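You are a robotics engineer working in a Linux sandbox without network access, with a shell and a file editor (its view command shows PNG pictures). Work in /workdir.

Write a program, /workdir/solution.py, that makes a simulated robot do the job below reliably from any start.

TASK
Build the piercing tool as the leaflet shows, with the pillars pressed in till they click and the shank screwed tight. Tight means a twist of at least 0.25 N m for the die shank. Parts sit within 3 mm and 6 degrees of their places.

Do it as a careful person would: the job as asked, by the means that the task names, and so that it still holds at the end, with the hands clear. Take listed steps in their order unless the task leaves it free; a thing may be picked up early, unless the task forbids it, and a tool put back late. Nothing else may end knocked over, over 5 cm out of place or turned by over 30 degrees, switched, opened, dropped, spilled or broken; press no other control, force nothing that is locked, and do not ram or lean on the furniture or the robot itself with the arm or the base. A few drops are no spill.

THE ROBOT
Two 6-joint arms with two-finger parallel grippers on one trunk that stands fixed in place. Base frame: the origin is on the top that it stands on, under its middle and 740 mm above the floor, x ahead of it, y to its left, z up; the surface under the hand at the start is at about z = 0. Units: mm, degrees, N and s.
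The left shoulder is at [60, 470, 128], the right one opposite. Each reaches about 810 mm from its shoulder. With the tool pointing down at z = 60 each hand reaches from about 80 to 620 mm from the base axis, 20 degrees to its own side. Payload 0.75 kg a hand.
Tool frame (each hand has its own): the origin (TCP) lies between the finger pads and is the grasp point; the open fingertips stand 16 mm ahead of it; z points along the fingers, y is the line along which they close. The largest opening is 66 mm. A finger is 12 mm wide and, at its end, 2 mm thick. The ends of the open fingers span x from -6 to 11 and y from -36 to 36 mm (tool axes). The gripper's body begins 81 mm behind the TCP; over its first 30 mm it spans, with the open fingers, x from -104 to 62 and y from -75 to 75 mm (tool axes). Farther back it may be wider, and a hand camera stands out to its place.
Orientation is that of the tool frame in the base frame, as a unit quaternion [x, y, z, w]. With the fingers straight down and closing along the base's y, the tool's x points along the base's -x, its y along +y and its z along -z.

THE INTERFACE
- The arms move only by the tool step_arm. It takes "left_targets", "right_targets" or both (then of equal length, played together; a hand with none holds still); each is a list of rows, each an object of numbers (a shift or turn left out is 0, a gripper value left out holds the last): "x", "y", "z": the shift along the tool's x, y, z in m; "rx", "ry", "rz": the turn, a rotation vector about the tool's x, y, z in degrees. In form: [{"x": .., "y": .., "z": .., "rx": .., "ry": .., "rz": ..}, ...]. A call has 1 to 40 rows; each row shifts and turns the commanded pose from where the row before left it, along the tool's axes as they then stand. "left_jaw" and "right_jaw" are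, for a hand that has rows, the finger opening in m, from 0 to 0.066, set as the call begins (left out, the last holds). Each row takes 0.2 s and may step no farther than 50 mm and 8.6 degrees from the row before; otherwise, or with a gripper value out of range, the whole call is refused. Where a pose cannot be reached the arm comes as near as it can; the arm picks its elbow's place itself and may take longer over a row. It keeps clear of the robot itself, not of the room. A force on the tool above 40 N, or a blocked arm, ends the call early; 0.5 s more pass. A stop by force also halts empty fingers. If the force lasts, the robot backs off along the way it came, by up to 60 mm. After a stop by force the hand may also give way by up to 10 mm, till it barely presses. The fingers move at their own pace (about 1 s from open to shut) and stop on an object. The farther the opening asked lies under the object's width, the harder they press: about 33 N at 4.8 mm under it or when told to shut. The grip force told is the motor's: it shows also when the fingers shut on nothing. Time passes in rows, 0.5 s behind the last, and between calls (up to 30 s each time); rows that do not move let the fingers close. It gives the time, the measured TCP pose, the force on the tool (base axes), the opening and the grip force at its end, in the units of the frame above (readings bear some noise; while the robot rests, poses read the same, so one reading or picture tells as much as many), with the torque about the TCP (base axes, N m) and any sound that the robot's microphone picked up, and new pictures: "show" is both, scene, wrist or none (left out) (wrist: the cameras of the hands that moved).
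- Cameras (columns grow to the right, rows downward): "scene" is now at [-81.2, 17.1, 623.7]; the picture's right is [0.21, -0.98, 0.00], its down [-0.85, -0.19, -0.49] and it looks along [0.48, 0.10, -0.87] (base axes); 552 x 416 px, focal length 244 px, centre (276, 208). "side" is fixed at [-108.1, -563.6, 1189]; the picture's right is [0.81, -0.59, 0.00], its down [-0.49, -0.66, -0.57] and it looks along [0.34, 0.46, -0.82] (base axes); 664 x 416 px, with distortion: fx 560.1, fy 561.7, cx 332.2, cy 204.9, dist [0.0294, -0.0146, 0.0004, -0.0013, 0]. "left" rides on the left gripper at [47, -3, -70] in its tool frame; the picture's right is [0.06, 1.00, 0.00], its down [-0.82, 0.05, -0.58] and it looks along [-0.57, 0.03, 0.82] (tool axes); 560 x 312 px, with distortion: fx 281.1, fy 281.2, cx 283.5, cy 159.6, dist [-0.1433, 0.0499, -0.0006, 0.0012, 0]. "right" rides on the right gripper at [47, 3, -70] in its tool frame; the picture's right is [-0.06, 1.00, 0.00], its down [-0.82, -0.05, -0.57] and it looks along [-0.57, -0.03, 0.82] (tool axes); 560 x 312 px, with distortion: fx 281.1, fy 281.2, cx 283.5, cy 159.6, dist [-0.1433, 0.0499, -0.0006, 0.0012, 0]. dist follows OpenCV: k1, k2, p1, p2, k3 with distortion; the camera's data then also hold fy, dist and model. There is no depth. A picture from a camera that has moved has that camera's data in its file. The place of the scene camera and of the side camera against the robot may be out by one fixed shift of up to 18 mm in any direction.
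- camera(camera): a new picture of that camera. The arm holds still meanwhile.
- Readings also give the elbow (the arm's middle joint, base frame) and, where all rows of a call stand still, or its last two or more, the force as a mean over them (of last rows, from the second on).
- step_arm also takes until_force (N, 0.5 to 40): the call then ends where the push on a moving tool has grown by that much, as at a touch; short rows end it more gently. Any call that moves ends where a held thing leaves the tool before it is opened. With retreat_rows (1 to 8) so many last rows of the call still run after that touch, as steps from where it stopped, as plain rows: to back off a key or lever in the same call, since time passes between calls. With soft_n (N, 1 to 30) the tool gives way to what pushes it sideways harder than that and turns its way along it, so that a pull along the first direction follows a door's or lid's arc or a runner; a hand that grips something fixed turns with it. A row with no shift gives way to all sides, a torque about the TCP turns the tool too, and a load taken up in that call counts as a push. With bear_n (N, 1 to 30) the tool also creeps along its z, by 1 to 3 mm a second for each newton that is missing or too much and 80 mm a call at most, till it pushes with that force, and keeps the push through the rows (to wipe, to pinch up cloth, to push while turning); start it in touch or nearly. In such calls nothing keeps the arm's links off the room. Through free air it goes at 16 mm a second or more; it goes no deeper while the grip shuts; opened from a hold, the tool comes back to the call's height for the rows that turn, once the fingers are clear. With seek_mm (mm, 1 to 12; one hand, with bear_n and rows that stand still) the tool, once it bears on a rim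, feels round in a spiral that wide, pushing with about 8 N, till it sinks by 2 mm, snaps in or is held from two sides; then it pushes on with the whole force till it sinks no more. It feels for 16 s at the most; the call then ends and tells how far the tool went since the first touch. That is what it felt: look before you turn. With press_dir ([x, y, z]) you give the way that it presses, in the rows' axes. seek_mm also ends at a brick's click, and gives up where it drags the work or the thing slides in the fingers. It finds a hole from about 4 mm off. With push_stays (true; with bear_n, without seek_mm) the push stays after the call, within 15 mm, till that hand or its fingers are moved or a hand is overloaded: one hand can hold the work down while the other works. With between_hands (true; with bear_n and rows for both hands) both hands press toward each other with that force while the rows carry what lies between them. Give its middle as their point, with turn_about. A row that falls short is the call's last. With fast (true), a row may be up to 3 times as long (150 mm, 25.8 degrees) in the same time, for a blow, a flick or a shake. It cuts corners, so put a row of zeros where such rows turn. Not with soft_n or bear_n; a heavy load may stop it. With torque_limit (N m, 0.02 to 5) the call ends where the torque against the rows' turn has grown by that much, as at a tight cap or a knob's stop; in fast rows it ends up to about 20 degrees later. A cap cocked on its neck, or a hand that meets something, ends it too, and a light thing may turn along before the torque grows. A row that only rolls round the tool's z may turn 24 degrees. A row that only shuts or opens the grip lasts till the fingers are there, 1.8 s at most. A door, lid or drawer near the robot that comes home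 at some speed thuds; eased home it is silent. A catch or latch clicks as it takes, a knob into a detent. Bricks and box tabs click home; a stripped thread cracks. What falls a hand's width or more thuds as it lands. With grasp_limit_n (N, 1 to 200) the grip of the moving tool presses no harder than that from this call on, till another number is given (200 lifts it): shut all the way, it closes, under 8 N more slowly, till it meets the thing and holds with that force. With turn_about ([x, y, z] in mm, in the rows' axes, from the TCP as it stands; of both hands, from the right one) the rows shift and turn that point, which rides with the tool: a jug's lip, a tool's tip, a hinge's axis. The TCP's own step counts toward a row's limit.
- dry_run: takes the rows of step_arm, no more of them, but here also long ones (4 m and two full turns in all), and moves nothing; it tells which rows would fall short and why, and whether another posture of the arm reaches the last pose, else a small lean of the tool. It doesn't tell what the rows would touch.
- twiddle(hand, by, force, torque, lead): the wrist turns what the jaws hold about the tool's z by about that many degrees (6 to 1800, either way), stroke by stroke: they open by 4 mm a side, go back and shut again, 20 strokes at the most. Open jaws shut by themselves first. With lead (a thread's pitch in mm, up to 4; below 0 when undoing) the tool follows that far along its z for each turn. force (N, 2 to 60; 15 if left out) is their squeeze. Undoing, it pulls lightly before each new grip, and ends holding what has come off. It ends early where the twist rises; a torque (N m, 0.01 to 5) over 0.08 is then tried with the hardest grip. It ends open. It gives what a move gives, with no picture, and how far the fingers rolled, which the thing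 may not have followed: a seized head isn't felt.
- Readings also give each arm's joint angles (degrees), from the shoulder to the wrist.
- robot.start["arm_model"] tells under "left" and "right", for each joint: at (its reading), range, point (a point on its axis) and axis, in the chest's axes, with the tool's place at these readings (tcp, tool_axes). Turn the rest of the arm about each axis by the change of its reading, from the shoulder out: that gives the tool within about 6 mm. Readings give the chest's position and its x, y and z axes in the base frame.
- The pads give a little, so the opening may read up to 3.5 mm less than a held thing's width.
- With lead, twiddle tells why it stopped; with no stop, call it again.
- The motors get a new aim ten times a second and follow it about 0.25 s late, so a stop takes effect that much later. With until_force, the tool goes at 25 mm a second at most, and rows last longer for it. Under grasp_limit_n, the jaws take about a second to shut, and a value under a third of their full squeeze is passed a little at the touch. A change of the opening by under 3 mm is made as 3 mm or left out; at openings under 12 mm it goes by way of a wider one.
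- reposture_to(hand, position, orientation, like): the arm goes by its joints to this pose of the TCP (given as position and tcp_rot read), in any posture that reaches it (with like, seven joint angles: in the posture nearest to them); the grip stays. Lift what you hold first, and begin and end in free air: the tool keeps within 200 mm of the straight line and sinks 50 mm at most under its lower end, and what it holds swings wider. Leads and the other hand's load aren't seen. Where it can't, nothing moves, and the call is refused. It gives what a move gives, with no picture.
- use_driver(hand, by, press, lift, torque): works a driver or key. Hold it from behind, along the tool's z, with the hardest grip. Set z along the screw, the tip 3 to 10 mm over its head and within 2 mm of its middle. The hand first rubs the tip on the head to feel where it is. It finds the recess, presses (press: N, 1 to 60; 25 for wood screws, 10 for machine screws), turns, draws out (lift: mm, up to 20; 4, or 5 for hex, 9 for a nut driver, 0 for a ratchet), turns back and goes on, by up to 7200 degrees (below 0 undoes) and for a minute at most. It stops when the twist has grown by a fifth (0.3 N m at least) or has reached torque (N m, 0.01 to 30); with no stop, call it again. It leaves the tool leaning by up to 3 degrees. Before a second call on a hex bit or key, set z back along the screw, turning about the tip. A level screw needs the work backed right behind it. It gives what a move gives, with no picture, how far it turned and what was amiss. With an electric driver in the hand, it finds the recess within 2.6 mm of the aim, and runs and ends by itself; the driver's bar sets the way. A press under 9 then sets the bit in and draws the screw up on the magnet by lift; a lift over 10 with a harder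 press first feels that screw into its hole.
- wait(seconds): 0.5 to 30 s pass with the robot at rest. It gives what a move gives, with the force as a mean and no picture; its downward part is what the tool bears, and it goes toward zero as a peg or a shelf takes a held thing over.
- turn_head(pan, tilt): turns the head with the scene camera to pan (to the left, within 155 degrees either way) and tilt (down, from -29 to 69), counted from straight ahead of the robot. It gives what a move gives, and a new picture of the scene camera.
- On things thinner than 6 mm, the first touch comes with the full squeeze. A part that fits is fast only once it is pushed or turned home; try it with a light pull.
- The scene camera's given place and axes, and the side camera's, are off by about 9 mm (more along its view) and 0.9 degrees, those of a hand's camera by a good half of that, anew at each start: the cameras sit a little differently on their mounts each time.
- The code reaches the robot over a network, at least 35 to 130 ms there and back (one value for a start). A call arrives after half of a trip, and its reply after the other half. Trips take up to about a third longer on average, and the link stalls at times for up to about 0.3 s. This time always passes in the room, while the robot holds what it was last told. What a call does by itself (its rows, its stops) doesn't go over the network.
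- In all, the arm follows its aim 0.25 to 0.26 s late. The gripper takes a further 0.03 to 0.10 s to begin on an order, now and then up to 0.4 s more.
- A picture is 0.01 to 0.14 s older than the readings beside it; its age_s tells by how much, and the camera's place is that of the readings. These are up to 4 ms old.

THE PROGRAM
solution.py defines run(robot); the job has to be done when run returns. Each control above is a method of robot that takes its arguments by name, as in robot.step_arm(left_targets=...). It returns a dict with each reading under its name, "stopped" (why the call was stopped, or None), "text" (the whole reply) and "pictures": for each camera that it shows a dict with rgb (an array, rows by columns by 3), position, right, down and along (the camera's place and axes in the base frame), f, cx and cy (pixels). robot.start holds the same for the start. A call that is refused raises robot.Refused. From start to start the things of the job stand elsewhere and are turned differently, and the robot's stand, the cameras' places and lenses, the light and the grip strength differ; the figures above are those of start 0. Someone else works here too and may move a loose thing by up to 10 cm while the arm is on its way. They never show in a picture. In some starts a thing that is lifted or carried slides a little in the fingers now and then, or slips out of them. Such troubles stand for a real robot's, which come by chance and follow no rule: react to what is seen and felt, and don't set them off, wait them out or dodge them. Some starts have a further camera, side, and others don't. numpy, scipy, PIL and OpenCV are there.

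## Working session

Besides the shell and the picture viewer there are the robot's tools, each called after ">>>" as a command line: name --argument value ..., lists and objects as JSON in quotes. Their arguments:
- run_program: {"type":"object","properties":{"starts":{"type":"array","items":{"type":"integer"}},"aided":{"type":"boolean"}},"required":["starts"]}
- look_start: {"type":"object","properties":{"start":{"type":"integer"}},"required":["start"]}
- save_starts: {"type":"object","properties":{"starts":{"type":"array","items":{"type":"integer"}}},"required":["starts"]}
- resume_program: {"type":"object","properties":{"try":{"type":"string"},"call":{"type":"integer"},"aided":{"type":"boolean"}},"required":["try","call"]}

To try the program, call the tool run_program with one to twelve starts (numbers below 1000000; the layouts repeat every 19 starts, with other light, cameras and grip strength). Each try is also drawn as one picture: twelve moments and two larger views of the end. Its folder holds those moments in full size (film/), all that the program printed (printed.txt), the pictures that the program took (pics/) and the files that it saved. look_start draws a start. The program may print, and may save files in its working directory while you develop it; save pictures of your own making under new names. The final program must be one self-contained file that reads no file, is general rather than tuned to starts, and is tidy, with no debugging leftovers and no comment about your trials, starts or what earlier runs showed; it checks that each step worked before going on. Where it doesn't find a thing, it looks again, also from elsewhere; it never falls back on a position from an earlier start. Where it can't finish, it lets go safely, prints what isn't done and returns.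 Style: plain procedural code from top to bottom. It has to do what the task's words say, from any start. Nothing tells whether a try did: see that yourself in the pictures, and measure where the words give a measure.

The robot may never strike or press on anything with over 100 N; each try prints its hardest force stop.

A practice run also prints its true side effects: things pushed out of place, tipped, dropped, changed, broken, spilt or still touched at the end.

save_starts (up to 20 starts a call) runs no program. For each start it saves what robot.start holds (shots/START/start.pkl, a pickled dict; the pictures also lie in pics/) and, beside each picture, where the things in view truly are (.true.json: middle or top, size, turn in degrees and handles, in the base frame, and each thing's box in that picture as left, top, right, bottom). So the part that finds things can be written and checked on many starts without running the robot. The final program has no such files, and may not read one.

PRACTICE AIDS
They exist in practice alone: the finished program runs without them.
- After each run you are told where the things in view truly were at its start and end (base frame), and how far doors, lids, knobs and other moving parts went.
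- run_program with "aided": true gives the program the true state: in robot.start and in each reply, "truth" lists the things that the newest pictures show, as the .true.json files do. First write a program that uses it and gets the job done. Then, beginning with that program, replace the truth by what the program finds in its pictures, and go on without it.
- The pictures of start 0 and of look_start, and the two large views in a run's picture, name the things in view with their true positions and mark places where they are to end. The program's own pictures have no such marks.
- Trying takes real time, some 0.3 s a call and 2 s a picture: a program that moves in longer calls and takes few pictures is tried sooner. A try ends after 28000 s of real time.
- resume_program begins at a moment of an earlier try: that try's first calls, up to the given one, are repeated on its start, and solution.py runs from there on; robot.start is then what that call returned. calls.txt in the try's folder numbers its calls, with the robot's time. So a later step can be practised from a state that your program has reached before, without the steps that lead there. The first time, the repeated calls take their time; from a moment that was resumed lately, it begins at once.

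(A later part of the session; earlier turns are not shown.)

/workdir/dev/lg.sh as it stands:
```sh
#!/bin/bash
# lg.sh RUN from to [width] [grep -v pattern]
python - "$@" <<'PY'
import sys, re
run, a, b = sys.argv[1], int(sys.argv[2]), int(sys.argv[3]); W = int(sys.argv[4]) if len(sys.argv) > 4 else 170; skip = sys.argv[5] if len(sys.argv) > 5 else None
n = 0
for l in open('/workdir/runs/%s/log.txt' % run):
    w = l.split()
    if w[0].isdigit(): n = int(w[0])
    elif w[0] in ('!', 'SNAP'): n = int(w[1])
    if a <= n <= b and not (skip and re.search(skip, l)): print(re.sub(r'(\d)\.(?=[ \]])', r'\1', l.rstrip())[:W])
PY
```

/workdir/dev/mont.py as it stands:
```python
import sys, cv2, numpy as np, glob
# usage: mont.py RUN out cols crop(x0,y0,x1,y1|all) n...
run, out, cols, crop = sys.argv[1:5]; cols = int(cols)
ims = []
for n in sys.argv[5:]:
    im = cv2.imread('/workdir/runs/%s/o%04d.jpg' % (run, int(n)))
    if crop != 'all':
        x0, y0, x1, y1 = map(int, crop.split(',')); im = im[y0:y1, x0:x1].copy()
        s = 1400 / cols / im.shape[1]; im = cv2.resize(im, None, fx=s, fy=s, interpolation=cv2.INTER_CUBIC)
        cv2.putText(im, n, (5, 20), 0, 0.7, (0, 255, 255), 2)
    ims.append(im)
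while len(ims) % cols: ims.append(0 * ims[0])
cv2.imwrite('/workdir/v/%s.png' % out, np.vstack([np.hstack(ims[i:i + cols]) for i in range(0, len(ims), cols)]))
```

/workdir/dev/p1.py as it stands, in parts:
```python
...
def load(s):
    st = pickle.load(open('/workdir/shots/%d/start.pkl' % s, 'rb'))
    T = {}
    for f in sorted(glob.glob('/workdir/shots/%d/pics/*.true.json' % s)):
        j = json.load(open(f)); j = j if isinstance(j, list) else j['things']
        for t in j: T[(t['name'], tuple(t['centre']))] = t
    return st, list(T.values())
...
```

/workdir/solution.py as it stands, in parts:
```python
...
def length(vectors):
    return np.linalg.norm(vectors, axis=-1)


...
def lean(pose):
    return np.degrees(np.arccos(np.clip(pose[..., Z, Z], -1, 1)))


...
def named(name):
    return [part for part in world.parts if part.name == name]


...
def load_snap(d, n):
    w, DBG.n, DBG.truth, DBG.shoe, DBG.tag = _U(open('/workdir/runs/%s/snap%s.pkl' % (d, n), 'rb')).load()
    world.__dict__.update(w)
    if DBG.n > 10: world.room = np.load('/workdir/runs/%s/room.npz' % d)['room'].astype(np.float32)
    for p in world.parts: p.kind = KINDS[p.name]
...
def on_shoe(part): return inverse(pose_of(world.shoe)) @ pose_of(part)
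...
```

```bash
cd /workdir; dev/lg.sh 023_start117 521 730 150 'LOOK' | awk 'NR<=8 || NR>=25' | cut -c1-150 | awk '{ if (NR<40 || NR>135) print }'
```

```text
521 l n10 miss [-0.3 -0.7 0.8] F [-1 -2 2] w 49.8 push 2.5 foot [-0.5 0.7 84.1] err [-0.4 0.6 0.1] z 83 tilt 1/0.1 yaw 0.0/-0.1
522 l n2 miss [-0.2 -0.7 2.5] F [0 -1 3] w 49.8 push 1.0 foot [-0.4 0.6 84.1] err [-0.4 0.5 0.1] z 83 tilt 1/0.1 yaw -1.0/-0.1
523 l n10 miss [0.4 -0 1.6] F [-0 -2 2] w 49.8 push 2.5 foot [-0.4 -0.4 84.2] err [-0.1 -1.4 0.2] z 83 tilt 1/0.5 yaw -1.0/-0.4
524 l n10 miss [0.6 -0.5 1.3] F [1 0 4] w 49.8 push 2.5 foot [-0.8 -0.3 84] err [-0.7 -0.2 -0] z 83 tilt 1/0.5 yaw -1.0/-0.2
526 l n10 miss [0.5 -0.5 1.5] F [4 -1 2] w 49.8 push 4.0 foot [-0.7 -0.2 84] err [-0.7 -0.1 0] z 83 tilt 1/0.4 yaw -1.0/-0.3
527 l n10 miss [0.5 -0.2 1.3] F [-1 -1 3] w 49.8 push 4.0 foot [-0.5 -0.3 83.8] err [-0.3 -1.2 -0.2] z 82 tilt 1/0.3 yaw -1.0/-0.4
530 l n3 miss [-0.1 -0.5 0.9] F [4 -1 -9] w 49.8 push -1.0 foot [-0.4 0.4 89.2] err [-0.5 0.4 0.2] z 89 tilt 0/0.2 yaw 0.0/-0.1
531 l n3 miss [-0.4 0.1 2] F [1 0 -8] w 49.8 foot [-0.5 0.8 95.3] err [-0.5 0.8 0.3] z 95 tilt 0/0.1 yaw 0.0/-0.2
553 l n2 miss [0.6 -0.4 2.2] F [1 -0 -3] w 49.8 push 1.0 foot [-0.6 -0.2 83.7] err [-0.5 -1.4 -0.3] z 82 tilt 1/0.5 yaw 0.0/-0.2
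554 l n10 miss [-0 -0.6 0.9] F [1 -0 3] w 49.8 push 2.5 foot [-0.5 0.4 83.2] err [-0.5 0.3 0.2] z 81 tilt 2/0.4 yaw 0.0/-0.2
555 l n2 miss [0.1 -0.6 2.5] F [-1 -1 5] w 49.8 push 1.0 foot [-0.6 0.3 83.1] err [-0.6 0.1 0.1] z 81 tilt 2/0.4 yaw 0.0/-0.2
556 l n10 miss [0.4 -0.3 1.5] F [0 -1 6] w 49.8 push 2.5 foot [-0.5 -0.1 83.1] err [-0.3 -1.2 0.1] z 81 tilt 2/0.4 yaw -1.0/-0.3
557 l n10 miss [0.5 -0.2 1.5] F [0 -1 2] w 49.8 push 2.5 foot [-0.5 -0.3 83.1] err [-0.3 -1.4 0.1] z 81 tilt 2/0.4 yaw 0.0/-0.3
559 l n10 miss [0.5 -0.1 1.5] F [3 -1 0] w 49.8 push 4.0 foot [-0.3 -0.4 83.3] err [-0.3 -1.4 0.3] z 81 tilt 2/0.5 yaw -1.0/-0.4
560 l n10 miss [0.1 -0.1 1.4] F [2 -2 5] w 49.8 push 4.0 foot [-0.2 -0 83.2] err [-0.3 -0.1 0.2] z 81 tilt 2/0.2 yaw -1.0/-0.3
563 l n3 miss [-0.1 -0.6 0.8] F [3 0 -8] w 49.8 push -1.0 foot [-0.5 0.5 89.1] err [-0.6 0.4 0.1] z 88 tilt 0/0.5 yaw 0.0/-0.1
564 l n3 miss [0.7 -0.7 0.5] F [1 -0 -9] w 49.8 foot [-0.3 0.3 93.8] err [-0.3 0.2 -0.2] z 94 tilt 0/0.4 yaw 0.0/0.0
566 l n4 miss [0.4 -0.9 0.8] F [0 0 -6] w 49.8 foot [-0.3 0.6 90.1] err [-0.3 0.5 0.1] z 90 tilt 0/0.3 yaw 0.0/0.2
567 l n2 miss [0.3 -1 0.6] F [1 -1 -6] w 49.8 foot [-0.3 0.8 89.9] err [0.7 0.8 -0.1] z 90 tilt 0/0.5 yaw 0.0/0.4
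568 l n2 miss [0.4 -1 0.5] F [3 -2 -10] w 49.8 foot [-0.3 0.8 89.8] err [0.7 0.8 -0.2] z 90 tilt 0/0.5 yaw 0.0/0.2
569 l n4 miss [0.3 -0.9 1.8] F [1 -1 -3] w 49.8 push 0.0 foot [-0.3 0.8 86.1] err [0.8 0.8 0.1] z 85 tilt 0/0.7 yaw 0.0/0.5
570 l n2 miss [-0.7 -0.5 1.6] F [1 -1 -3] w 49.8 push 1.0 foot [-0.1 1 85.1] err [1 0.9 0.1] z 85 tilt 0/0.7 yaw 0.0/0.4
571 l n2 miss [-0.5 -0.8 1.7] F [0 -2 -1] w 49.8 push 1.0 foot [-0.4 1 84.3] err [-0.3 0.8 0.3] z 83 tilt 1/0.9 yaw 0.0/0.2
572 l n2 miss [-0.5 -0.8 1.9] F [-0 -0 -2] w 49.8 push 1.0 foot [-0.4 0.9 83.7] err [-0.3 0.8 -0.3] z 81 tilt 2/0.8 yaw 0.0/0.3
573 l n2 miss [-0.4 -0.8 2.3] F [0 0 2] w 49.8 push 1.0 foot [-0.5 0.8 83.5] err [-0.4 0.6 0.5] z 81 tilt 2/0.9 yaw 0.0/0.3
574 l n10 miss [-0.4 -1 1.4] F [0 1 6] w 49.8 push 2.5 foot [-0.7 0.9 83.4] err [-0.6 0.7 0.4] z 80 tilt 2/0.8 yaw 0.0/0.3
575 l n2 miss [-0.3 -0.9 2.5] F [-1 -0 2] w 49.8 push 1.0 foot [-0.7 0.8 83.4] err [-0.6 0.6 0.4] z 80 tilt 2/0.7 yaw 0.0/0.1
576 l n10 miss [-0.1 -0.7 1.5] F [0 -2 5] w 49.8 push 2.5 foot [-0.6 0.5 83.4] err [-0.4 0.3 0.4] z 80 tilt 2/0.8 yaw 0.0/0.3
577 l n10 miss [-0.1 -0.9 1.4] F [-2 -1 3] w 49.8 push 2.5 foot [-0.8 0.5 83.4] err [-0.7 0.4 0.4] z 80 tilt 2/0.6 yaw 0.0/0.4
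579 l n10 miss [-0.2 -0.6 1.5] F [0 -1 1] w 49.8 push 4.0 foot [-0.4 0.4 83.4] err [-0.5 0.4 0.4] z 80 tilt 2/0.5 yaw 0.0/0.2
580 l n10 miss [0 -0.3 1.3] F [-1 -2 6] w 49.8 push 4.0 foot [-0.2 0.2 83.2] err [-0.3 0.1 0.2] z 80 tilt 2/0.4 yaw 0.0/0.1
583 l n3 miss [0.1 -0.2 -0.9] F [2 1 -9] w 49.8 push -1.0 foot [-0.2 0.1 87.4] err [-0.3 -0.1 0.4] z 86 tilt 1/0.8 yaw 0.0/0.1
584 l n3 miss [-0.7 0.1 -0.3] F [-0 1 -10] w 49.8 foot [-0.4 1 93] err [-0.5 0.7 -0] z 92 tilt 1/1.0 yaw 0.0/0.6
586 l n4 miss [-0.4 0.5 -0.9] F [-0 1 -4] w 49.8 foot [-0.2 0.4 88.4] err [-0.3 0.2 0.4] z 88 tilt 0/0.5 yaw 0.0/0.3
587 l n2 miss [-0.2 0.4 -0.4] F [-3 2 -8] w 49.8 foot [-0.4 0.3 88.9] err [-0.5 0.2 -0.1] z 88 tilt 0/0.6 yaw 0.0/0.2
588 l n4 miss [-0.4 0.2 0.3] F [-1 1 -3] w 49.8 push 0.0 foot [-0.5 0.7 84.6] err [-0.5 0.5 0.6] z 84 tilt 1/0.7 yaw 0.0/0.4
589 l n2 miss [-0.1 -0.9 0.9] F [-0 -0 0] w 49.8 push 1.0 foot [-0.8 0.6 83] err [-0.8 0.5 -0] z 80 tilt 2/0.5 yaw 0.0/0.0
590 l n2 miss [0.1 -1 2.5] F [-0 -1 4] w 49.8 push 1.0 foot [-0.9 0.5 83] err [-0.9 0.3 -0] z 80 tilt 2/0.5 yaw 0.0/0.0
591 l n10 miss [-0.2 -0.3 0.8] F [-0 -1 2] w 49.8 push 2.5 foot [-0.2 0.4 82.3] err [-0.2 0.2 0.3] z 80 tilt 1/0.5 yaw 0.0/-0.2
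pressed []
725 l n11 [275 205 142] miss [0.8 -0.8 1.9] F [3 0 1] w 66.1
727 l n33 [331 265 135] miss [0 1.1 -1.1] F [0 -0 1] w 66.1
seat plate [0.28 -0.01 74.64] err [1.9 0.2 0.6] z 70 tilt 2/2.3 yaw 0.0/-0.0
TROUBLE the plate does not sit
730 l n7 [332 271 175] miss [0.7 0.4 0.2] F [-0 -0 -2] w 66.1
SNAP 730 plate
==== plate left 0 0.7 t 1482.3
```

```bash
cd /workdir; cat > dev/q1.py <<'E'
import sys, glob, re, pickle
sys.path.insert(0, '/workdir')
from solution import *
for s in (107, 108, 109, 110, 111, 112, 114, 116, 117, 118):
    d = '023_start%d' % s
    L = open('/workdir/runs/%s/log.txt' % d).read().split('\n')
    n = [int(l.split()[1]) for l in L if l.startswith('SNAP') and l.endswith('plate')][0]
    load_snap(d, n)
    out = ''
    for name in ('pillar', 'bush'):
        P = sorted((on_shoe(p) for p in named(name)), key=lambda T: T[0, 3])
        at = [T[:3, 3] + T[:3, 2] * (78 - T[2, 3]) / T[2, 2] for T in P]
        out += ' %s %s %s d=%.1f z %s lean %s |' % (name, at[0][:2].round(1), at[1][:2].round(1), length(at[1] - at[0]), [round(T[2, 3], 1) for T in P], [round(float(lean(T)), 1) for T in P])
    print(s, out.replace('np.float64', ''))
log = pickle.load(open('/workdir/runs/023_start117/log.pkl', 'rb'))
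for e in log[726:729]:
    if e['r'].get('truth'):
        for t in e['r']['truth']: print(e['n'], t)
E
python dev/q1.py | cut -c1-260
```

```text
107  pillar [-64.1   0.2] [64.3  0.2] d=128.4 z [(4.8), (4.4)] lean [0.1, 0.2] | bush [-64.    0.4] [64.   0.4] d=128.0 z [(64.4), (64.5)] lean [0.1, 0.5] |
108  pillar [-64.3   0. ] [64.4 -0. ] d=128.6 z [(4.3), (4.7)] lean [0.2, 0.2] | bush [-64.2   0.2] [63.8 -0. ] d=128.0 z [(64.6), (64.6)] lean [0.5, 1.1] |
109  pillar [-64.5   0. ] [64.2 -0. ] d=128.7 z [(4.9), (4.3)] lean [0.4, 0.1] | bush [-64.2   0. ] [63.8  0.2] d=127.9 z [(65.1), (64.8)] lean [0.3, 0.6] |
110  pillar [-64.5  -0.1] [64.1 -0.2] d=128.5 z [(4.7), (4.5)] lean [0.3, 0.1] | bush [-64.5  -0.1] [64.2  0.1] d=128.8 z [(64.4), (64.7)] lean [0.7, 0.8] |
111  pillar [-64.3  -0. ] [64.4 -0. ] d=128.7 z [(4.4), (4.6)] lean [0.1, 0.2] | bush [-64.2  -0.2] [64.2  0.2] d=128.4 z [(64.6), (64.3)] lean [0.3, 0.7] |
112  pillar [-64.3   0.1] [64.4 -0. ] d=128.7 z [(4.2), (4.6)] lean [0.1, 0.3] | bush [-64.3  -0.2] [63.9  0. ] d=128.2 z [(64.6), (64.8)] lean [0.6, 1.1] |
114  pillar [-64.3  -0.2] [64.1 -0.2] d=128.4 z [(4.3), (4.7)] lean [0.1, 0.0] | bush [-64.5   0.1] [64.  0.] d=128.5 z [(64.7), (64.5)] lean [1.0, 0.1] |
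116  pillar [-64.3   0. ] [64.1  0. ] d=128.4 z [(4.8), (4.7)] lean [0.1, 0.1] | bush [-64.2  -0.3] [64.3  0. ] d=128.4 z [(64.4), (64.8)] lean [0.5, 1.0] |
117  pillar [-64.3   0. ] [64.4  0.1] d=128.8 z [(4.5), (4.7)] lean [0.3, 0.4] | bush [-64.2   0.3] [64.4  0.4] d=128.6 z [(64.4), (64.4)] lean [0.5, 0.9] |
118  pillar [-64.4  -0. ] [64.2 -0.2] d=128.5 z [(4.4), (4.6)] lean [0.1, 0.0] | bush [-64.5   0.1] [64.3  0.1] d=128.8 z [(64.4), (64.7)] lean [0.3, 0.8] |
727 {'name': 'die shoe', 'centre': [330.0, 207.0, 12.0], 'size': [184.0, 84.0, 24.0], 'yaw': -98.0, 'tilt': 0, 'foot_top_z': [0.0, 24.0]}
727 {'name': 'die block', 'centre': [329.0, 208.0, 32.0], 'size': [84.0, 50.0, 16.0], 'yaw': -98.0, 'tilt': 0, 'foot_top_z': [24.0, 40.0]}
727 {'name': 'stripper bridge', 'centre': [329.0, 208.0, 49.0], 'size': [84.0, 50.0, 17.0], 'yaw': 82.0, 'tilt': 0, 'foot_top_z': [40.0, 57.0]}
727 {'name': 'punch plate', 'centre': [330.0, 208.0, 91.0], 'size': [166.0, 50.0, 34.0], 'yaw': 82.0, 'tilt': 2, 'foot_top_z': [70.0, 112.0]}
727 {'name': 'dowel pin', 'centre': [322.0, 241.0, 35.0], 'size': [10.0, 10.0, 50.0], 'yaw': -153.0, 'tilt': 3, 'foot_top_z': [10.0, 60.0]}
727 {'name': 'die button', 'centre': [327.0, 193.0, 35.0], 'size': [16.0, 16.0, 22.0], 'yaw': 50.0, 'tilt': 0, 'foot_top_z': [24.0, 46.0]}
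727 {'name': 'die spring', 'centre': [339.0, 270.0, 44.0], 'size': [31.0, 29.0, 40.0], 'yaw': 84.0, 'tilt': 0, 'foot_top_z': [24.0, 64.0]}
727 {'name': 'pillar bush', 'centre': [339.0, 270.0, 76.0], 'size': [32.0, 32.0, 23.0], 'yaw': 81.0, 'tilt': 0, 'foot_top_z': [64.0, 87.0]}
727 {'name': 'piercing punch', 'centre': [320.0, -31.0, 19.0], 'size': [13.0, 13.0, 38.0], 'yaw': 158.0, 'tilt': 0, 'foot_top_z': [0.0, 38.0]}
727 {'name': 'dowel pin', 'centre': [337.0, 174.0, 35.0], 'size': [10.0, 10.0, 50.0], 'yaw': -155.0, 'tilt': 3, 'foot_top_z': [10.0, 61.0]}
727 {'name': 'die button', 'centre': [331.0, 223.0, 35.0], 'size': [16.0, 16.0, 22.0], 'yaw': 125.0, 'tilt': 0, 'foot_top_z': [24.0, 46.0]}
727 {'name': 'die spring', 'centre': [321.0, 144.0, 44.0], 'size': [31.0, 29.0, 40.0], 'yaw': 54.0, 'tilt': 0, 'foot_top_z': [24.0, 64.0]}
727 {'name': 'pillar bush', 'centre': [321.0, 143.0, 76.0], 'size': [32.0, 32.0, 23.0], 'yaw': -176.0, 'tilt': 0, 'foot_top_z': [64.0, 87.0]}
727 {'name': 'piercing punch', 'centre': [506.0, 263.0, 19.0], 'size': [13.0, 13.0, 38.0], 'yaw': 58.0, 'tilt': 0, 'foot_top_z': [0.0, 38.0]}
727 {'name': 'die shank', 'centre': [435.0, 384.0, 21.0], 'size': [46.0, 46.0, 42.0], 'yaw': 86.0, 'tilt': 0, 'foot_top_z': [0.0, 42.0]}
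727 {'name': 'guide pillar', 'centre': [339.0, 270.0, 54.0], 'size': [18.0, 18.0, 100.0], 'yaw': -129.0, 'tilt': 0, 'foot_top_z': [4.0, 104.0]}
728 {'name': 'die shoe', 'centre': [330.0, 207.0, 12.0], 'size': [184.0, 84.0, 24.0], 'yaw': -98.0, 'tilt': 0, 'foot_top_z': [0.0, 24.0]}
728 {'name': 'die block', 'centre': [329.0, 208.0, 32.0], 'size': [84.0, 50.0, 16.0], 'yaw': -98.0, 'tilt': 0, 'foot_top_z': [24.0, 40.0]}
728 {'name': 'stripper bridge', 'centre': [329.0, 208.0, 49.0], 'size': [84.0, 50.0, 17.0], 'yaw': 82.0, 'tilt': 0, 'foot_top_z': [40.0, 57.0]}
728 {'name': 'punch plate', 'centre': [330.0, 208.0, 91.0], 'size': [166.0, 50.0, 34.0], 'yaw': 82.0, 'tilt': 2, 'foot_top_z': [70.0, 112.0]}
728 {'name': 'dowel pin', 'centre': [322.0, 241.0, 35.0], 'size': [10.0, 10.0, 50.0], 'yaw': -153.0, 'tilt': 3, 'foot_top_z': [10.0, 60.0]}
728 {'name': 'die button', 'centre': [327.0, 193.0, 35.0], 'size': [16.0, 16.0, 22.0], 'yaw': 50.0, 'tilt': 0, 'foot_top_z': [24.0, 46.0]}
728 {'name': 'die spring', 'centre': [339.0, 270.0, 44.0], 'size': [31.0, 29.0, 40.0], 'yaw': 84.0, 'tilt': 0, 'foot_top_z': [24.0, 64.0]}
728 {'name': 'pillar bush', 'centre': [339.0, 270.0, 76.0], 'size': [32.0, 32.0, 23.0], 'yaw': 81.0, 'tilt': 0, 'foot_top_z': [64.0, 87.0]}
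728 {'name': 'piercing punch', 'centre': [320.0, -31.0, 19.0], 'size': [13.0, 13.0, 38.0], 'yaw': 158.0, 'tilt': 0, 'foot_top_z': [0.0, 38.0]}
728 {'name': 'dowel pin', 'centre': [337.0, 174.0, 35.0], 'size': [10.0, 10.0, 50.0], 'yaw': -155.0, 'tilt': 3, 'foot_top_z': [10.0, 61.0]}
728 {'name': 'die button', 'centre': [331.0, 223.0, 35.0], 'size': [16.0, 16.0, 22.0], 'yaw': 125.0, 'tilt': 0, 'foot_top_z': [24.0, 46.0]}
728 {'name': 'die spring', 'centre': [321.0, 144.0, 44.0], 'size': [31.0, 29.0, 40.0], 'yaw': 54.0, 'tilt': 0, 'foot_top_z': [24.0, 64.0]}
728 {'name': 'pillar bush', 'centre': [321.0, 143.0, 76.0], 'size': [32.0, 32.0, 23.0], 'yaw': -176.0, 'tilt': 0, 'foot_top_z': [64.0, 87.0]}
728 {'name': 'piercing punch', 'centre': [506.0, 263.0, 19.0], 'size': [13.0, 13.0, 38.0], 'yaw': 58.0, 'tilt': 0, 'foot_top_z': [0.0, 38.0]}
728 {'name': 'die shank', 'centre': [435.0, 384.0, 21.0], 'size': [46.0, 46.0, 42.0], 'yaw': 86.0, 'tilt': 0, 'foot_top_z': [0.0, 42.0]}
728 {'name': 'guide pillar', 'centre': [339.0, 270.0, 54.0], 'size': [18.0, 18.0, 100.0], 'yaw': -129.0, 'tilt': 0, 'foot_top_z': [4.0, 104.0]}
729 {'name': 'die shoe', 'centre': [330.0, 207.0, 12.0], 'size': [184.0, 84.0, 24.0], 'yaw': -98.0, 'tilt': 0, 'foot_top_z': [0.0, 24.0]}
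729 {'name': 'die block', 'centre': [329.0, 208.0, 32.0], 'size': [84.0, 50.0, 16.0], 'yaw': -98.0, 'tilt': 0, 'foot_top_z': [24.0, 40.0]}
729 {'name': 'stripper bridge', 'centre': [329.0, 208.0, 49.0], 'size': [84.0, 50.0, 17.0], 'yaw': 82.0, 'tilt': 0, 'foot_top_z': [40.0, 57.0]}
729 {'name': 'punch plate', 'centre': [330.0, 208.0, 91.0], 'size': [166.0, 50.0, 34.0], 'yaw': 82.0, 'tilt': 2, 'foot_top_z': [70.0, 112.0]}
729 {'name': 'dowel pin', 'centre': [322.0, 241.0, 35.0], 'size': [10.0, 10.0, 50.0], 'yaw': -153.0, 'tilt': 3, 'foot_top_z': [10.0, 60.0]}
729 {'name': 'die button', 'centre': [327.0, 193.0, 35.0], 'size': [16.0, 16.0, 22.0], 'yaw': 50.0, 'tilt': 0, 'foot_top_z': [24.0, 46.0]}
729 {'name': 'die spring', 'centre': [339.0, 270.0, 44.0], 'size': [31.0, 29.0, 40.0], 'yaw': 84.0, 'tilt': 0, 'foot_top_z': [24.0, 64.0]}
729 {'name': 'pillar bush', 'centre': [339.0, 270.0, 76.0], 'size': [32.0, 32.0, 23.0], 'yaw': 81.0, 'tilt': 0, 'foot_top_z': [64.0, 87.0]}
729 {'name': 'piercing punch', 'centre': [320.0, -31.0, 19.0], 'size': [13.0, 13.0, 38.0], 'yaw': 158.0, 'tilt': 0, 'foot_top_z': [0.0, 38.0]}
729 {'name': 'dowel pin', 'centre': [337.0, 174.0, 35.0], 'size': [10.0, 10.0, 50.0], 'yaw': -155.0, 'tilt': 3, 'foot_top_z': [10.0, 61.0]}
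729 {'name': 'die button', 'centre': [331.0, 223.0, 35.0], 'size': [16.0, 16.0, 22.0], 'yaw': 125.0, 'tilt': 0, 'foot_top_z': [24.0, 46.0]}
729 {'name': 'die spring', 'centre': [321.0, 144.0, 44.0], 'size': [31.0, 29.0, 40.0], 'yaw': 54.0, 'tilt': 0, 'foot_top_z': [24.0, 64.0]}
729 {'name': 'pillar bush', 'centre': [321.0, 143.0, 76.0], 'size': [32.0, 32.0, 23.0], 'yaw': -176.0, 'tilt': 0, 'foot_top_z': [64.0, 87.0]}
729 {'name': 'piercing punch', 'centre': [506.0, 263.0, 19.0], 'size': [13.0, 13.0, 38.0], 'yaw': 58.0, 'tilt': 0, 'foot_top_z': [0.0, 38.0]}
729 {'name': 'die shank', 'centre': [435.0, 384.0, 21.0], 'size': [46.0, 46.0, 42.0], 'yaw': 86.0, 'tilt': 0, 'foot_top_z': [0.0, 42.0]}
729 {'name': 'guide pillar', 'centre': [339.0, 270.0, 54.0], 'size': [18.0, 18.0, 100.0], 'yaw': -129.0, 'tilt': 0, 'foot_top_z': [4.0, 104.0]}
```

```bash
cd /workdir; ls runs/023_start117/o07[0-3]*; python dev/mont.py 023_start117 m 2 all 726 728
```

```text
runs/023_start117/o0710.jpg
runs/023_start117/o0712.jpg
runs/023_start117/o0714.jpg
runs/023_start117/o0726.jpg
runs/023_start117/o0728.jpg
runs/023_start117/o0732.jpg
runs/023_start117/o0734.jpg
runs/023_start117/o0736.jpg
```

View /workdir/v/m.png

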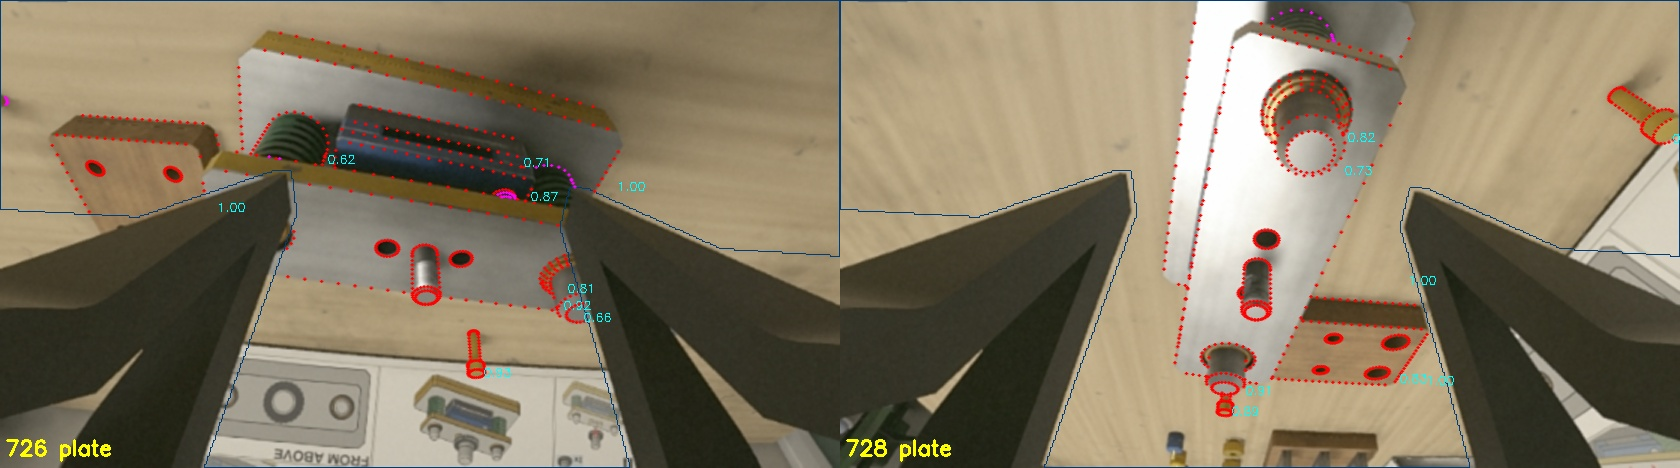

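```bash
cd /workdir; cat > dev/q2.py <<'E'
import sys, pickle, numpy as np
for s in (107, 108, 109, 110, 111, 112, 114, 116, 117, 118):
    d = '023_start%d' % s
    L = open('/workdir/runs/%s/log.txt' % d).read().split('\n')
    log = {e['n']: e for e in pickle.load(open('/workdir/runs/%s/log.pkl' % d, 'rb'))}
    n = 0; prev = ''; out = []
    for l in L:
        w = l.split()
        if not w: continue
        if w[0].isdigit(): n = int(w[0])
        if l.startswith('seat plate') or (l.startswith('SNAP') and w[-1] == 'plate'):
            T = None
            for k in range(n, n - 5, -1):
                if k in log and log[k]['r'].get('truth'): T = log[k]['r']['truth']; break
            if not T: continue
            shoe = [t for t in T if t['name'] == 'die shoe']
            if not shoe: continue
            shoe = shoe[0]; a = np.radians(shoe['yaw'])
            b = sorted([((np.array(t['centre'][:2]) - shoe['centre'][:2]) @ [np.cos(a), np.sin(a)] > 0, (t['yaw'] - shoe['yaw']) % 90) for t in T if t['name'] == 'pillar bush'])
            p = [t for t in T if t['name'] == 'punch plate']
            out.append('%s%s%s' % ('S' if l.startswith('SNAP') else '', [int(x[1]) for x in b], '' if l.startswith('SNAP') or not p else 'z%d' % (p[0]['centre'][2] - 86)))
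    print(s, ' '.join(out).replace(', ', ','))
E
python dev/q2.py | cut -c1-420
```

```text
107 S[82,8] [83,8]z11 [83,8]z9 [83,8]z4 S[83,8] [82,8]z4 [82,8]z4 [83,9]z3 S[83,9] [83,8]z3 [83,8]z3 [83,8]z3 S[83,8] [83,8]z2 [83,8]z2 [83,8]z2 S[83,8] [83,9]z2 [83,9]z2 [83,9]z2 S[83,9] [83,9]z1 [83,9]z1 [83,9]z1 S[83,9] [83,9]z1 [83,9]z0
108 S[2,45] S[2,45] S[2,45] S[2,46] S[2,45] S[2,46] S[2,45]
109 S[73,80] S[73,80] [73,80]z9 [73,80]z4 [73,80]z0 S[73,80] [74,80]z0
110 S[71,22] [72,20]z0
111 S[85,22] [85,17]z4 [84,17]z1 [85,17]z0 S[85,17] [85,17]z0
112 S[43,20] [43,17]z0
114 S[14,61] S[14,67] [14,75]z4 [14,75]z1
116 S[15,48] [15,45]z4 [15,45]z0
117 S[88,7] [89,12]z10 [89,12]z9 [89,12]z5 S[89,12] [89,12]z4 [89,12]z4 [89,12]z4 S[89,12] [89,12]z4 [89,12]z3 [89,12]z3 S[89,12] [89,11]z3 [89,12]z2 [89,12]z2 S[89,12] [89,12]z2 [89,12]z2 [89,12]z2 S[89,12] [89,12]z2 [89,12]z1 [89,12]z1 S[89,12] [89,12]z1 [89,12]z1 [89,12]z1
118 S[38,34] [41,34]z0
```

```bash
cd /workdir; dev/lg.sh 023_start117 730 890 150 'LOOK' | awk '{ if (NR<=50 || NR>118) print }' | sed 's/ w 49.8//; s/miss \[[^]]*\]//' | cut -c1-120
```

```text
730 l n7 [332 271 175]  F [-0 -0 -2] w 66.1
SNAP 730 plate
==== plate left 0 0.7 t 1482.3
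731 l n5 [330 208 169]  F [-3 1 -1] w 66.1
733 l n4 [330 207 138]  F [0 0 1] w 66.1
735 l n8 [330 205 98]  F [1 0 1] w 66.1
737 l n4 [330 205 93]  F [1 0 2] w 66.1
739 l n6  F [2 1 -12] push -1.0 foot [0.1 -0.1 85] err [0.2 -0.1 1] z 83 tilt 1/0.5 yaw 0.0/0.0
740 l n6  F [1 1 -11] push -1.0 foot [-0.1 -0 94.8] err [0 -0 0.8] z 93 tilt 1/0.4 yaw 0.0/0.1
741 l n6  F [1 0 -10] push -1.0 foot [0.1 -0.3 104.9] err [0.1 -0.3 0.9] z 103 tilt 1/0.3 yaw 0.0/0.1
742 l n5  F [1 0 -11] push -1.0 foot [-0 -0.3 111.1] err [-0 -0.4 1.1] z 109 tilt 1/0.4 yaw 0.0/0.1
743 l n2  F [1 1 -10] push -1.0 foot [-0 -0.3 111.6] err [-0 -0.4 0.6] z 110 tilt 1/0.4 yaw 0.0/0.1
744 l n10  F [2 -0 -8] push -2.0 foot [-1.1 0.2 113.7] err [-2 -0.1 0.7] z 111 tilt 1/0.6 yaw 1.0/0.6
746 l n3  F [-0 0 -10] foot [0.7 -0.3 116] err [1.7 -0.1 0] z 116 tilt 0/0.1 yaw 0.0/0.0
748 l n7  F [1 1 -5] foot [-0.4 -0.3 93.6] err [-0.4 -0.3 0.6] z 93 tilt 0/0.2 yaw 0.0/0.0
750 l n4  F [0 -0 -4] foot [-0.1 -0.3 89.3] err [-0.1 -0.2 0.3] z 88 tilt 1/0.2 yaw 0.0/0.1
751 l n4  F [1 -0 -4] push 0.0 foot [-0.1 -0.3 84.2] err [-0 -0.2 0.2] z 83 tilt 1/0.4 yaw 0.0/0.1
752 l n2  F [3 -1 -4] push 1.0 foot [-0.1 -0.2 81.3] err [0 -0.1 0.3] z 80 tilt 1/0.6 yaw 0.0/0.2
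753 l n2  F [2 -0 -4] push 1.0 foot [-0.3 0.1 79] err [-0.2 0.2 0] z 78 tilt 1/0.5 yaw 0.0/0.2
threaded
755 l n3  F [-0 1 -4] push 1.0 foot [-0.2 -0.4 74.9] err [1 -0.2 -0.1] z 72 tilt 2/0.7 yaw 0.0/0.2
756 l n3  F [-1 1 8] push 1.0 foot [-0.3 -0.5 74.3] err [1 -1.3 0.3] z 71 tilt 2/0.7 yaw 0.0/0.2
757 l n3  F [-2 0 11] push 1.0 foot [-0.3 -0.5 74.2] err [0 -1.5 0.2] z 71 tilt 2/0.7 yaw 0.0/0.2
758 l n10  F [0 0 5] push 2.5 foot [-0.4 -0.4 74.1] err [-0.2 -0.3 0.1] z 71 tilt 2/0.6 yaw 0.0/0.2
759 l n10  F [1 0 4] push 2.5 foot [-0.4 -0.3 74.1] err [-0.3 -0.1 0.1] z 70 tilt 2/0.7 yaw 0.0/0.2
761 l n10  F [-2 1 2] push 4.0 foot [0.1 -0.1 74] err [1.4 0.2 0] z 71 tilt 2/1.1 yaw 0.0/0.3
762 l n10  F [-2 1 1] push 4.0 foot [-0.1 -0 74] err [1.1 0.3 0] z 71 tilt 2/0.8 yaw 0.0/0.4
764 l n10  F [-1 1 3] push 6.0 foot [-0 0.2 73.8] err [1.2 0.5 -0.2] z 70 tilt 2/1.1 yaw 0.0/0.4
766 l n10  F [-0 2 7] push 8.0 foot [-0 0.1 74] err [1.3 0.4 -0] z 70 tilt 2/1.3 yaw 0.0/0.2
768 l n3  F [-1 -0 -9] push -1.0 foot [-0.2 -0 77.6] err [0 0.1 -0.4] z 76 tilt 1/0.8 yaw 0.0/0.1
770 l n2  F [-3 1 -6] foot [-0.4 -0.1 76.5] err [-0.3 -0 -0.5] z 76 tilt 1/0.6 yaw 0.0/0.1
771 l n3  F [1 -0 3] push 1.0 foot [-0.3 0.2 74] err [0.8 0.5 0] z 70 tilt 2/0.7 yaw 0.0/0.0
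772 l n3  F [0 -1 7] push 1.0 foot [-0.3 0.2 73.9] err [0.8 0.5 -0.1] z 70 tilt 2/0.7 yaw 0.0/0.0
773 l n10  F [-1 -1 5] push 2.5 foot [-0.4 -0.1 73.9] err [0.8 0.3 -0.1] z 70 tilt 2/0.9 yaw 0.0/0.0
774 l n10  F [-3 2 0] push 2.5 foot [-0.3 0 73.9] err [0.8 0.4 -0.1] z 70 tilt 2/0.8 yaw 0.0/0.1
776 l n10  F [-4 1 4] push 4.0 foot [-0.3 0.2 74] err [1 0.5 -0] z 70 tilt 2/1.1 yaw 0.0/-0.0
777 l n10  F [-3 0 3] push 4.0 foot [-0.4 0.1 74] err [0.8 0.4 -0] z 70 tilt 2/0.9 yaw 0.0/0.1
779 l n10  F [-1 1 5] push 6.0 foot [-0.4 0.2 73.9] err [0.9 0.5 -0.1] z 70 tilt 2/1.2 yaw 0.0/0.2
781 l n10  F [-0 1 9] push 8.0 foot [-0.3 0.1 73.8] err [1 0.5 -0.2] z 70 tilt 3/1.4 yaw 0.0/0.2
783 l n3  F [-2 0 -10] push -1.0 foot [-0.4 0.2 77] err [-0.4 0.4 0] z 76 tilt 1/0.7 yaw 0.0/-0.3
785 l n2  F [-3 -0 -6] foot [-0.5 0.1 77] err [-0.3 0.3 -0] z 76 tilt 1/0.9 yaw 0.0/-0.3
786 l n3  F [-4 -0 -2] push 1.0 foot [-0.2 -0.3 75] err [-0.1 -0.2 -0] z 72 tilt 2/0.5 yaw 0.0/-0.2
787 l n3  F [2 -2 8] push 1.0 foot [-0.2 -0.4 74.2] err [-0 -0.2 0.2] z 70 tilt 2/0.7 yaw 0.0/-0.3
788 l n3  F [1 -2 11] push 1.0 foot [-0.2 -0.4 74.1] err [1 -0.1 0.1] z 70 tilt 2/0.7 yaw 0.0/-0.3
789 l n10  F [2 -2 7] push 2.5 foot [0.1 -0.1 74.1] err [1.2 0.2 0.1] z 70 tilt 2/0.7 yaw 0.0/-0.3
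790 l n10  F [-3 -1 2] push 2.5 foot [0 -0.3 74.2] err [1.1 0.1 0.2] z 70 tilt 2/0.7 yaw 0.0/-0.3
792 l n10  F [-3 1 3] push 4.0 foot [0.2 0 74] err [1.4 0.3 -0] z 70 tilt 2/0.9 yaw 0.0/-0.2
793 l n10  F [-2 -1 4] push 4.0 foot [-0.1 -0 74] err [1.1 0.3 -0] z 70 tilt 2/0.9 yaw 0.0/-0.2
795 l n10  F [-3 2 7] push 6.0 foot [-0.1 -0.1 73.8] err [1.2 0.2 -0.2] z 70 tilt 2/1.2 yaw 0.0/-0.1
797 l n10  F [-1 2 10] push 8.0 foot [-0.2 0.1 73.7] err [1.1 0.4 -0.3] z 70 tilt 2/1.2 yaw 0.0/0.2
TROUBLE the plate does not sit
890 l n6 [332 271 173]  F [0 0 -2] w 66.1
SNAP 890 plate
==== plate left 0 0.7 t 1791.0
```

```bash
cd /workdir; ls runs/023_start117/film | head -30; ls runs/023_start117/o04[23]*; ls runs/023_start117/pics | wc -l; grep -n "seat\|====" runs/023_start117/log.txt | head -24 | cut -c1-150
```

```text
00_0s.png
01_60s.png
02_182s.png
03_297s.png
04_472s.png
05_729s.png
06_1113s.png
07_1372s.png
08_1689s.png
09_2087s.png
10_2848s.png
11_3210s.png
runs/023_start117/o0421.jpg
runs/023_start117/o0423.jpg
runs/023_start117/o0429.jpg
runs/023_start117/o0436.jpg
runs/023_start117/o0438.jpg
906
50:==== dowel left 0 0.7 t 73.9
79:seat dowel [0.15 0.11 10.33] err [63.8 24.7 0.3] z 10 tilt 0/0.3
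81:==== dowel left 0 0.7 t 163.0
110:seat dowel [-0.08 -0.02 10.23] err [-64.9 -23.7 0.2] z 10 tilt 0/0.3
112:==== block left 0 2.5 t 222.2
140:seat block [0.22 0.35 24.01] err [0.2 0.3 0.] z 24 tilt 0/0.6 yaw 0.0/0.2
142:==== button left 8 2.6 t 282.6
176:seat button [0.02 -0.17 24.09] err [30.4 1.7 0.2] z 24 tilt 0/1.4
178:==== button left 8 2.9 t 346.2
213:seat button [-0.05 -0.16 24.21] err [-28.8 1.6 0.2] z 24 tilt 0/1.4
215:==== bridge left 0 3.7 t 414.8
240:seat bridge [0.69 0.25 40.62] err [1.7 0.3 -0.1] z 40 tilt 0/0.7 yaw 0.0/0.2
242:==== pillar left 8 1.0 t 472.4
273:seat pillar [0.05 -0.21 5.84] err [128. -0.4 0.8] z 5 tilt 0/0.4
291:seat pillar [0.08 -0.14 4.64] err [127.9 -0.1 0.6] z 4 tilt 0/0.3
293:==== pillar left 8 0.9 t 574.8
322:seat pillar [-0.2 -0.23 5.5] ?
338:seat pillar [-0.3 -0.34 4.6] ?
340:==== spring left 0 0.6 t 667.9
376:seat spring [-0.31 0.09 24.11] err [-129.1 0.3 0.1] z 24 tilt 0/0.8
378:==== spring left 0 0.9 t 747.1
414:seat spring [0.1 0.36 24.28] err [127.7 1.6 0.3] z 24 tilt 0/1.2
416:==== bush left 0 0.9 t 824.5
445:seat bush [0.34 0.2 64.42] err [128.1 0.2 -0.1] z 64 tilt 0/0.9
```

```bash
cd /workdir; ls runs/023_start117/pics | grep -E '^0?(42[0-9]|43[0-9]|72[0-9]|88[0-9])' | grep png; python - <<'E'
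import cv2, numpy as np
a = cv2.imread('/workdir/runs/023_start117/film/08_1689s.png'); print(a.shape)
E
```

```text
424_left.png
426_left.png
428_left.png
430_left.png
432_left.png
436_left.png
438_left.png
721_left.png
723_left.png
725_left.png
882_left.png
885_left.png
887_left.png
889_left.png
(400, 640, 3)
```

View /workdir/runs/023_start117/film/11_3210s.png

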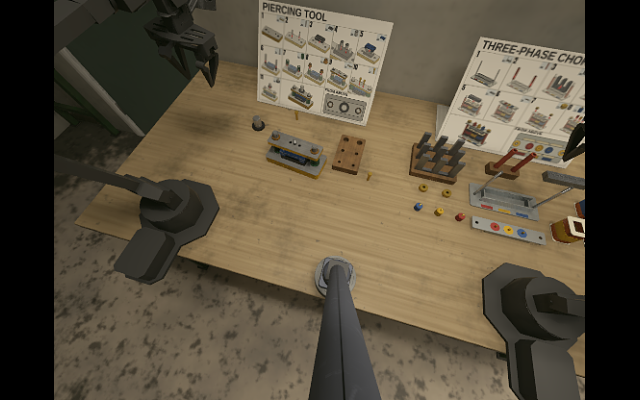

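```bash
cd /workdir; python - <<'E'
import cv2, numpy as np
ims = []
for n in (428, 430, 721, 882):
    a = cv2.imread('/workdir/runs/023_start117/pics/%d_left.png' % n)[10:250, 120:440]
    a = (255 * (a / 255.) ** 0.7).astype(np.uint8)
    ims.append(cv2.resize(a, None, fx=2.4, fy=2.4, interpolation=cv2.INTER_CUBIC))
cv2.imwrite('v/m.png', np.vstack([np.hstack(ims[:2]), np.hstack(ims[2:])]))
E
```

```text
(no output)
```

View /workdir/v/m.png

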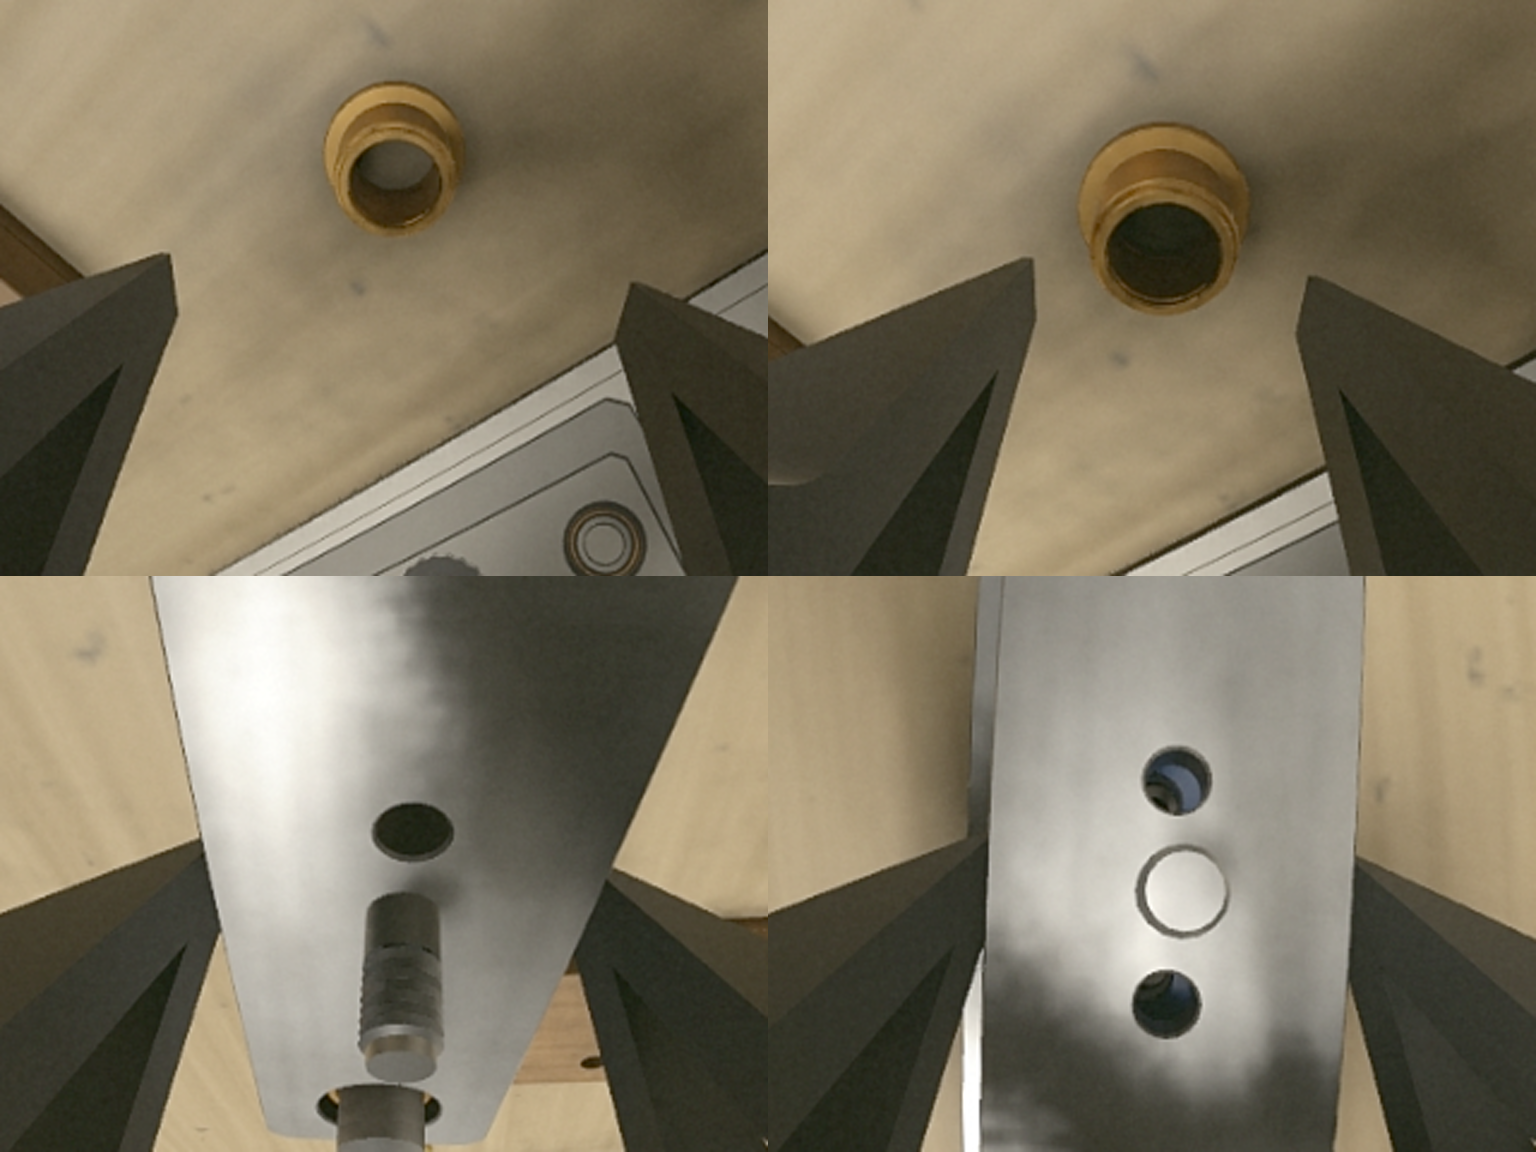

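```bash
cd /workdir; for s in 107 108 109 110 111 112 113 114 115 116 117 118; do echo -n "$s: "; grep -E "^seat (dowel|button|block|bridge|spring|bush|punch)|^====" runs/023_start$s/log.txt | sed -E 's/^==== (...).*/| \1/; s/^seat [a-z]+ \[[^ ]+ [^ ]+ ([^]]+)\].*/\1/' | tr '\n' ' ' | sed 's/| pil //g; s/| pla //g' | cut -c1-330; echo; done
```

```text
107: | dow 10.46 | dow 10.12 | blo 23.95 | but 24.46 | but | but 24.76 | bri 40.65 | spr 24.23 | spr 24.3 | bus 64.54 | bus 64.54 | pun 49.77 | pun 49.57 | sha 

108: | dow 5.9 10.22 | dow 10.27 | blo 24.05 | but 25.27 | but | but 24.09 | bri 40.52 | spr 24.2 | spr 24.31 | bus 64.72 | bus 64.56 

109: | dow 10.45 | dow 10.25 | blo | blo | blo | blo | blo | blo | blo 23.92 | but 27.97 24.5 | but | but 24.2 | bri 40.9 | spr 24.48 | spr 24.58 | bus 64.88 | bus 65.07 | pun 49.85 | pun 50.02 | sha 

110: | dow 10.35 | dow 2.65 10.27 | blo 23.97 | but 26.64 26.32 25.68 | but 24.49 | bri 40.33 | spr 24.83 | spr 23.96 | bus 64.39 | bus 64.74 | pun 49.7 | pun 49.57 | sha 

111: | dow 10.38 | dow 10.17 | blo 24.07 | but 25.53 | but 24.21 | bri 40.46 | spr 24.25 | spr 24.36 | bus 64.54 | bus 64.31 | pun 49.9 | pun | pun | pun | pun | pun | pun | pun 

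112: | dow 10.42 | dow 10.26 | blo 23.96 | but 24.16 | but 24.11 | bri | bri | bri 40.42 | spr 24.17 | spr 24.2 | bus 64.6 | bus | bus 64.79 | pun 50.08 | pun 49.76 | sha 

113: | dow 10.47 | dow 2.65 3.04 2.65 | dow 5.35 2.55 2.7 | dow 2.97 2.66 2.66 | dow | dow | dow 5.12 2.89 2.73 | dow 5.63 2.77 10.38 | blo 23.9 | but | but 24.39 | but | but | but 

114: | dow 4.81 10.22 | dow 10.51 | blo 23.87 | but 24.6 | but | but | but 24.18 | bri | bri 40.49 | spr 23.85 | spr 24.15 | bus 64.78 | bus 64.47 | pun 50. | pun 49.44 | sha 

115: | dow 1.93 25.73 | dow | dow | dow | dow | dow 

116: | dow 10.37 | dow 18.13 2.16 10.36 | blo 24.04 | but 24.36 | but 24.25 | bri 40.62 | spr 24.13 | spr 24.49 | bus 64.83 | bus 64.44 | pun 49.86 | pun 49.93 | sha 

117: | dow 10.33 | dow 10.23 | blo 24.01 | but 24.09 | but 24.21 | bri 40.62 | spr 24.11 | spr 24.28 | bus 64.42 | bus 64.4 

118: | dow 10.37 | dow 4.72 10.5 | blo 24.1 | but 26.6 26.02 25.95 | but 24.06 | bri 40.59 | spr 24.37 | spr 24.02 | bus 64.33 | bus 64.65 | pun 49.74 | pun 50.13 | sha 
```

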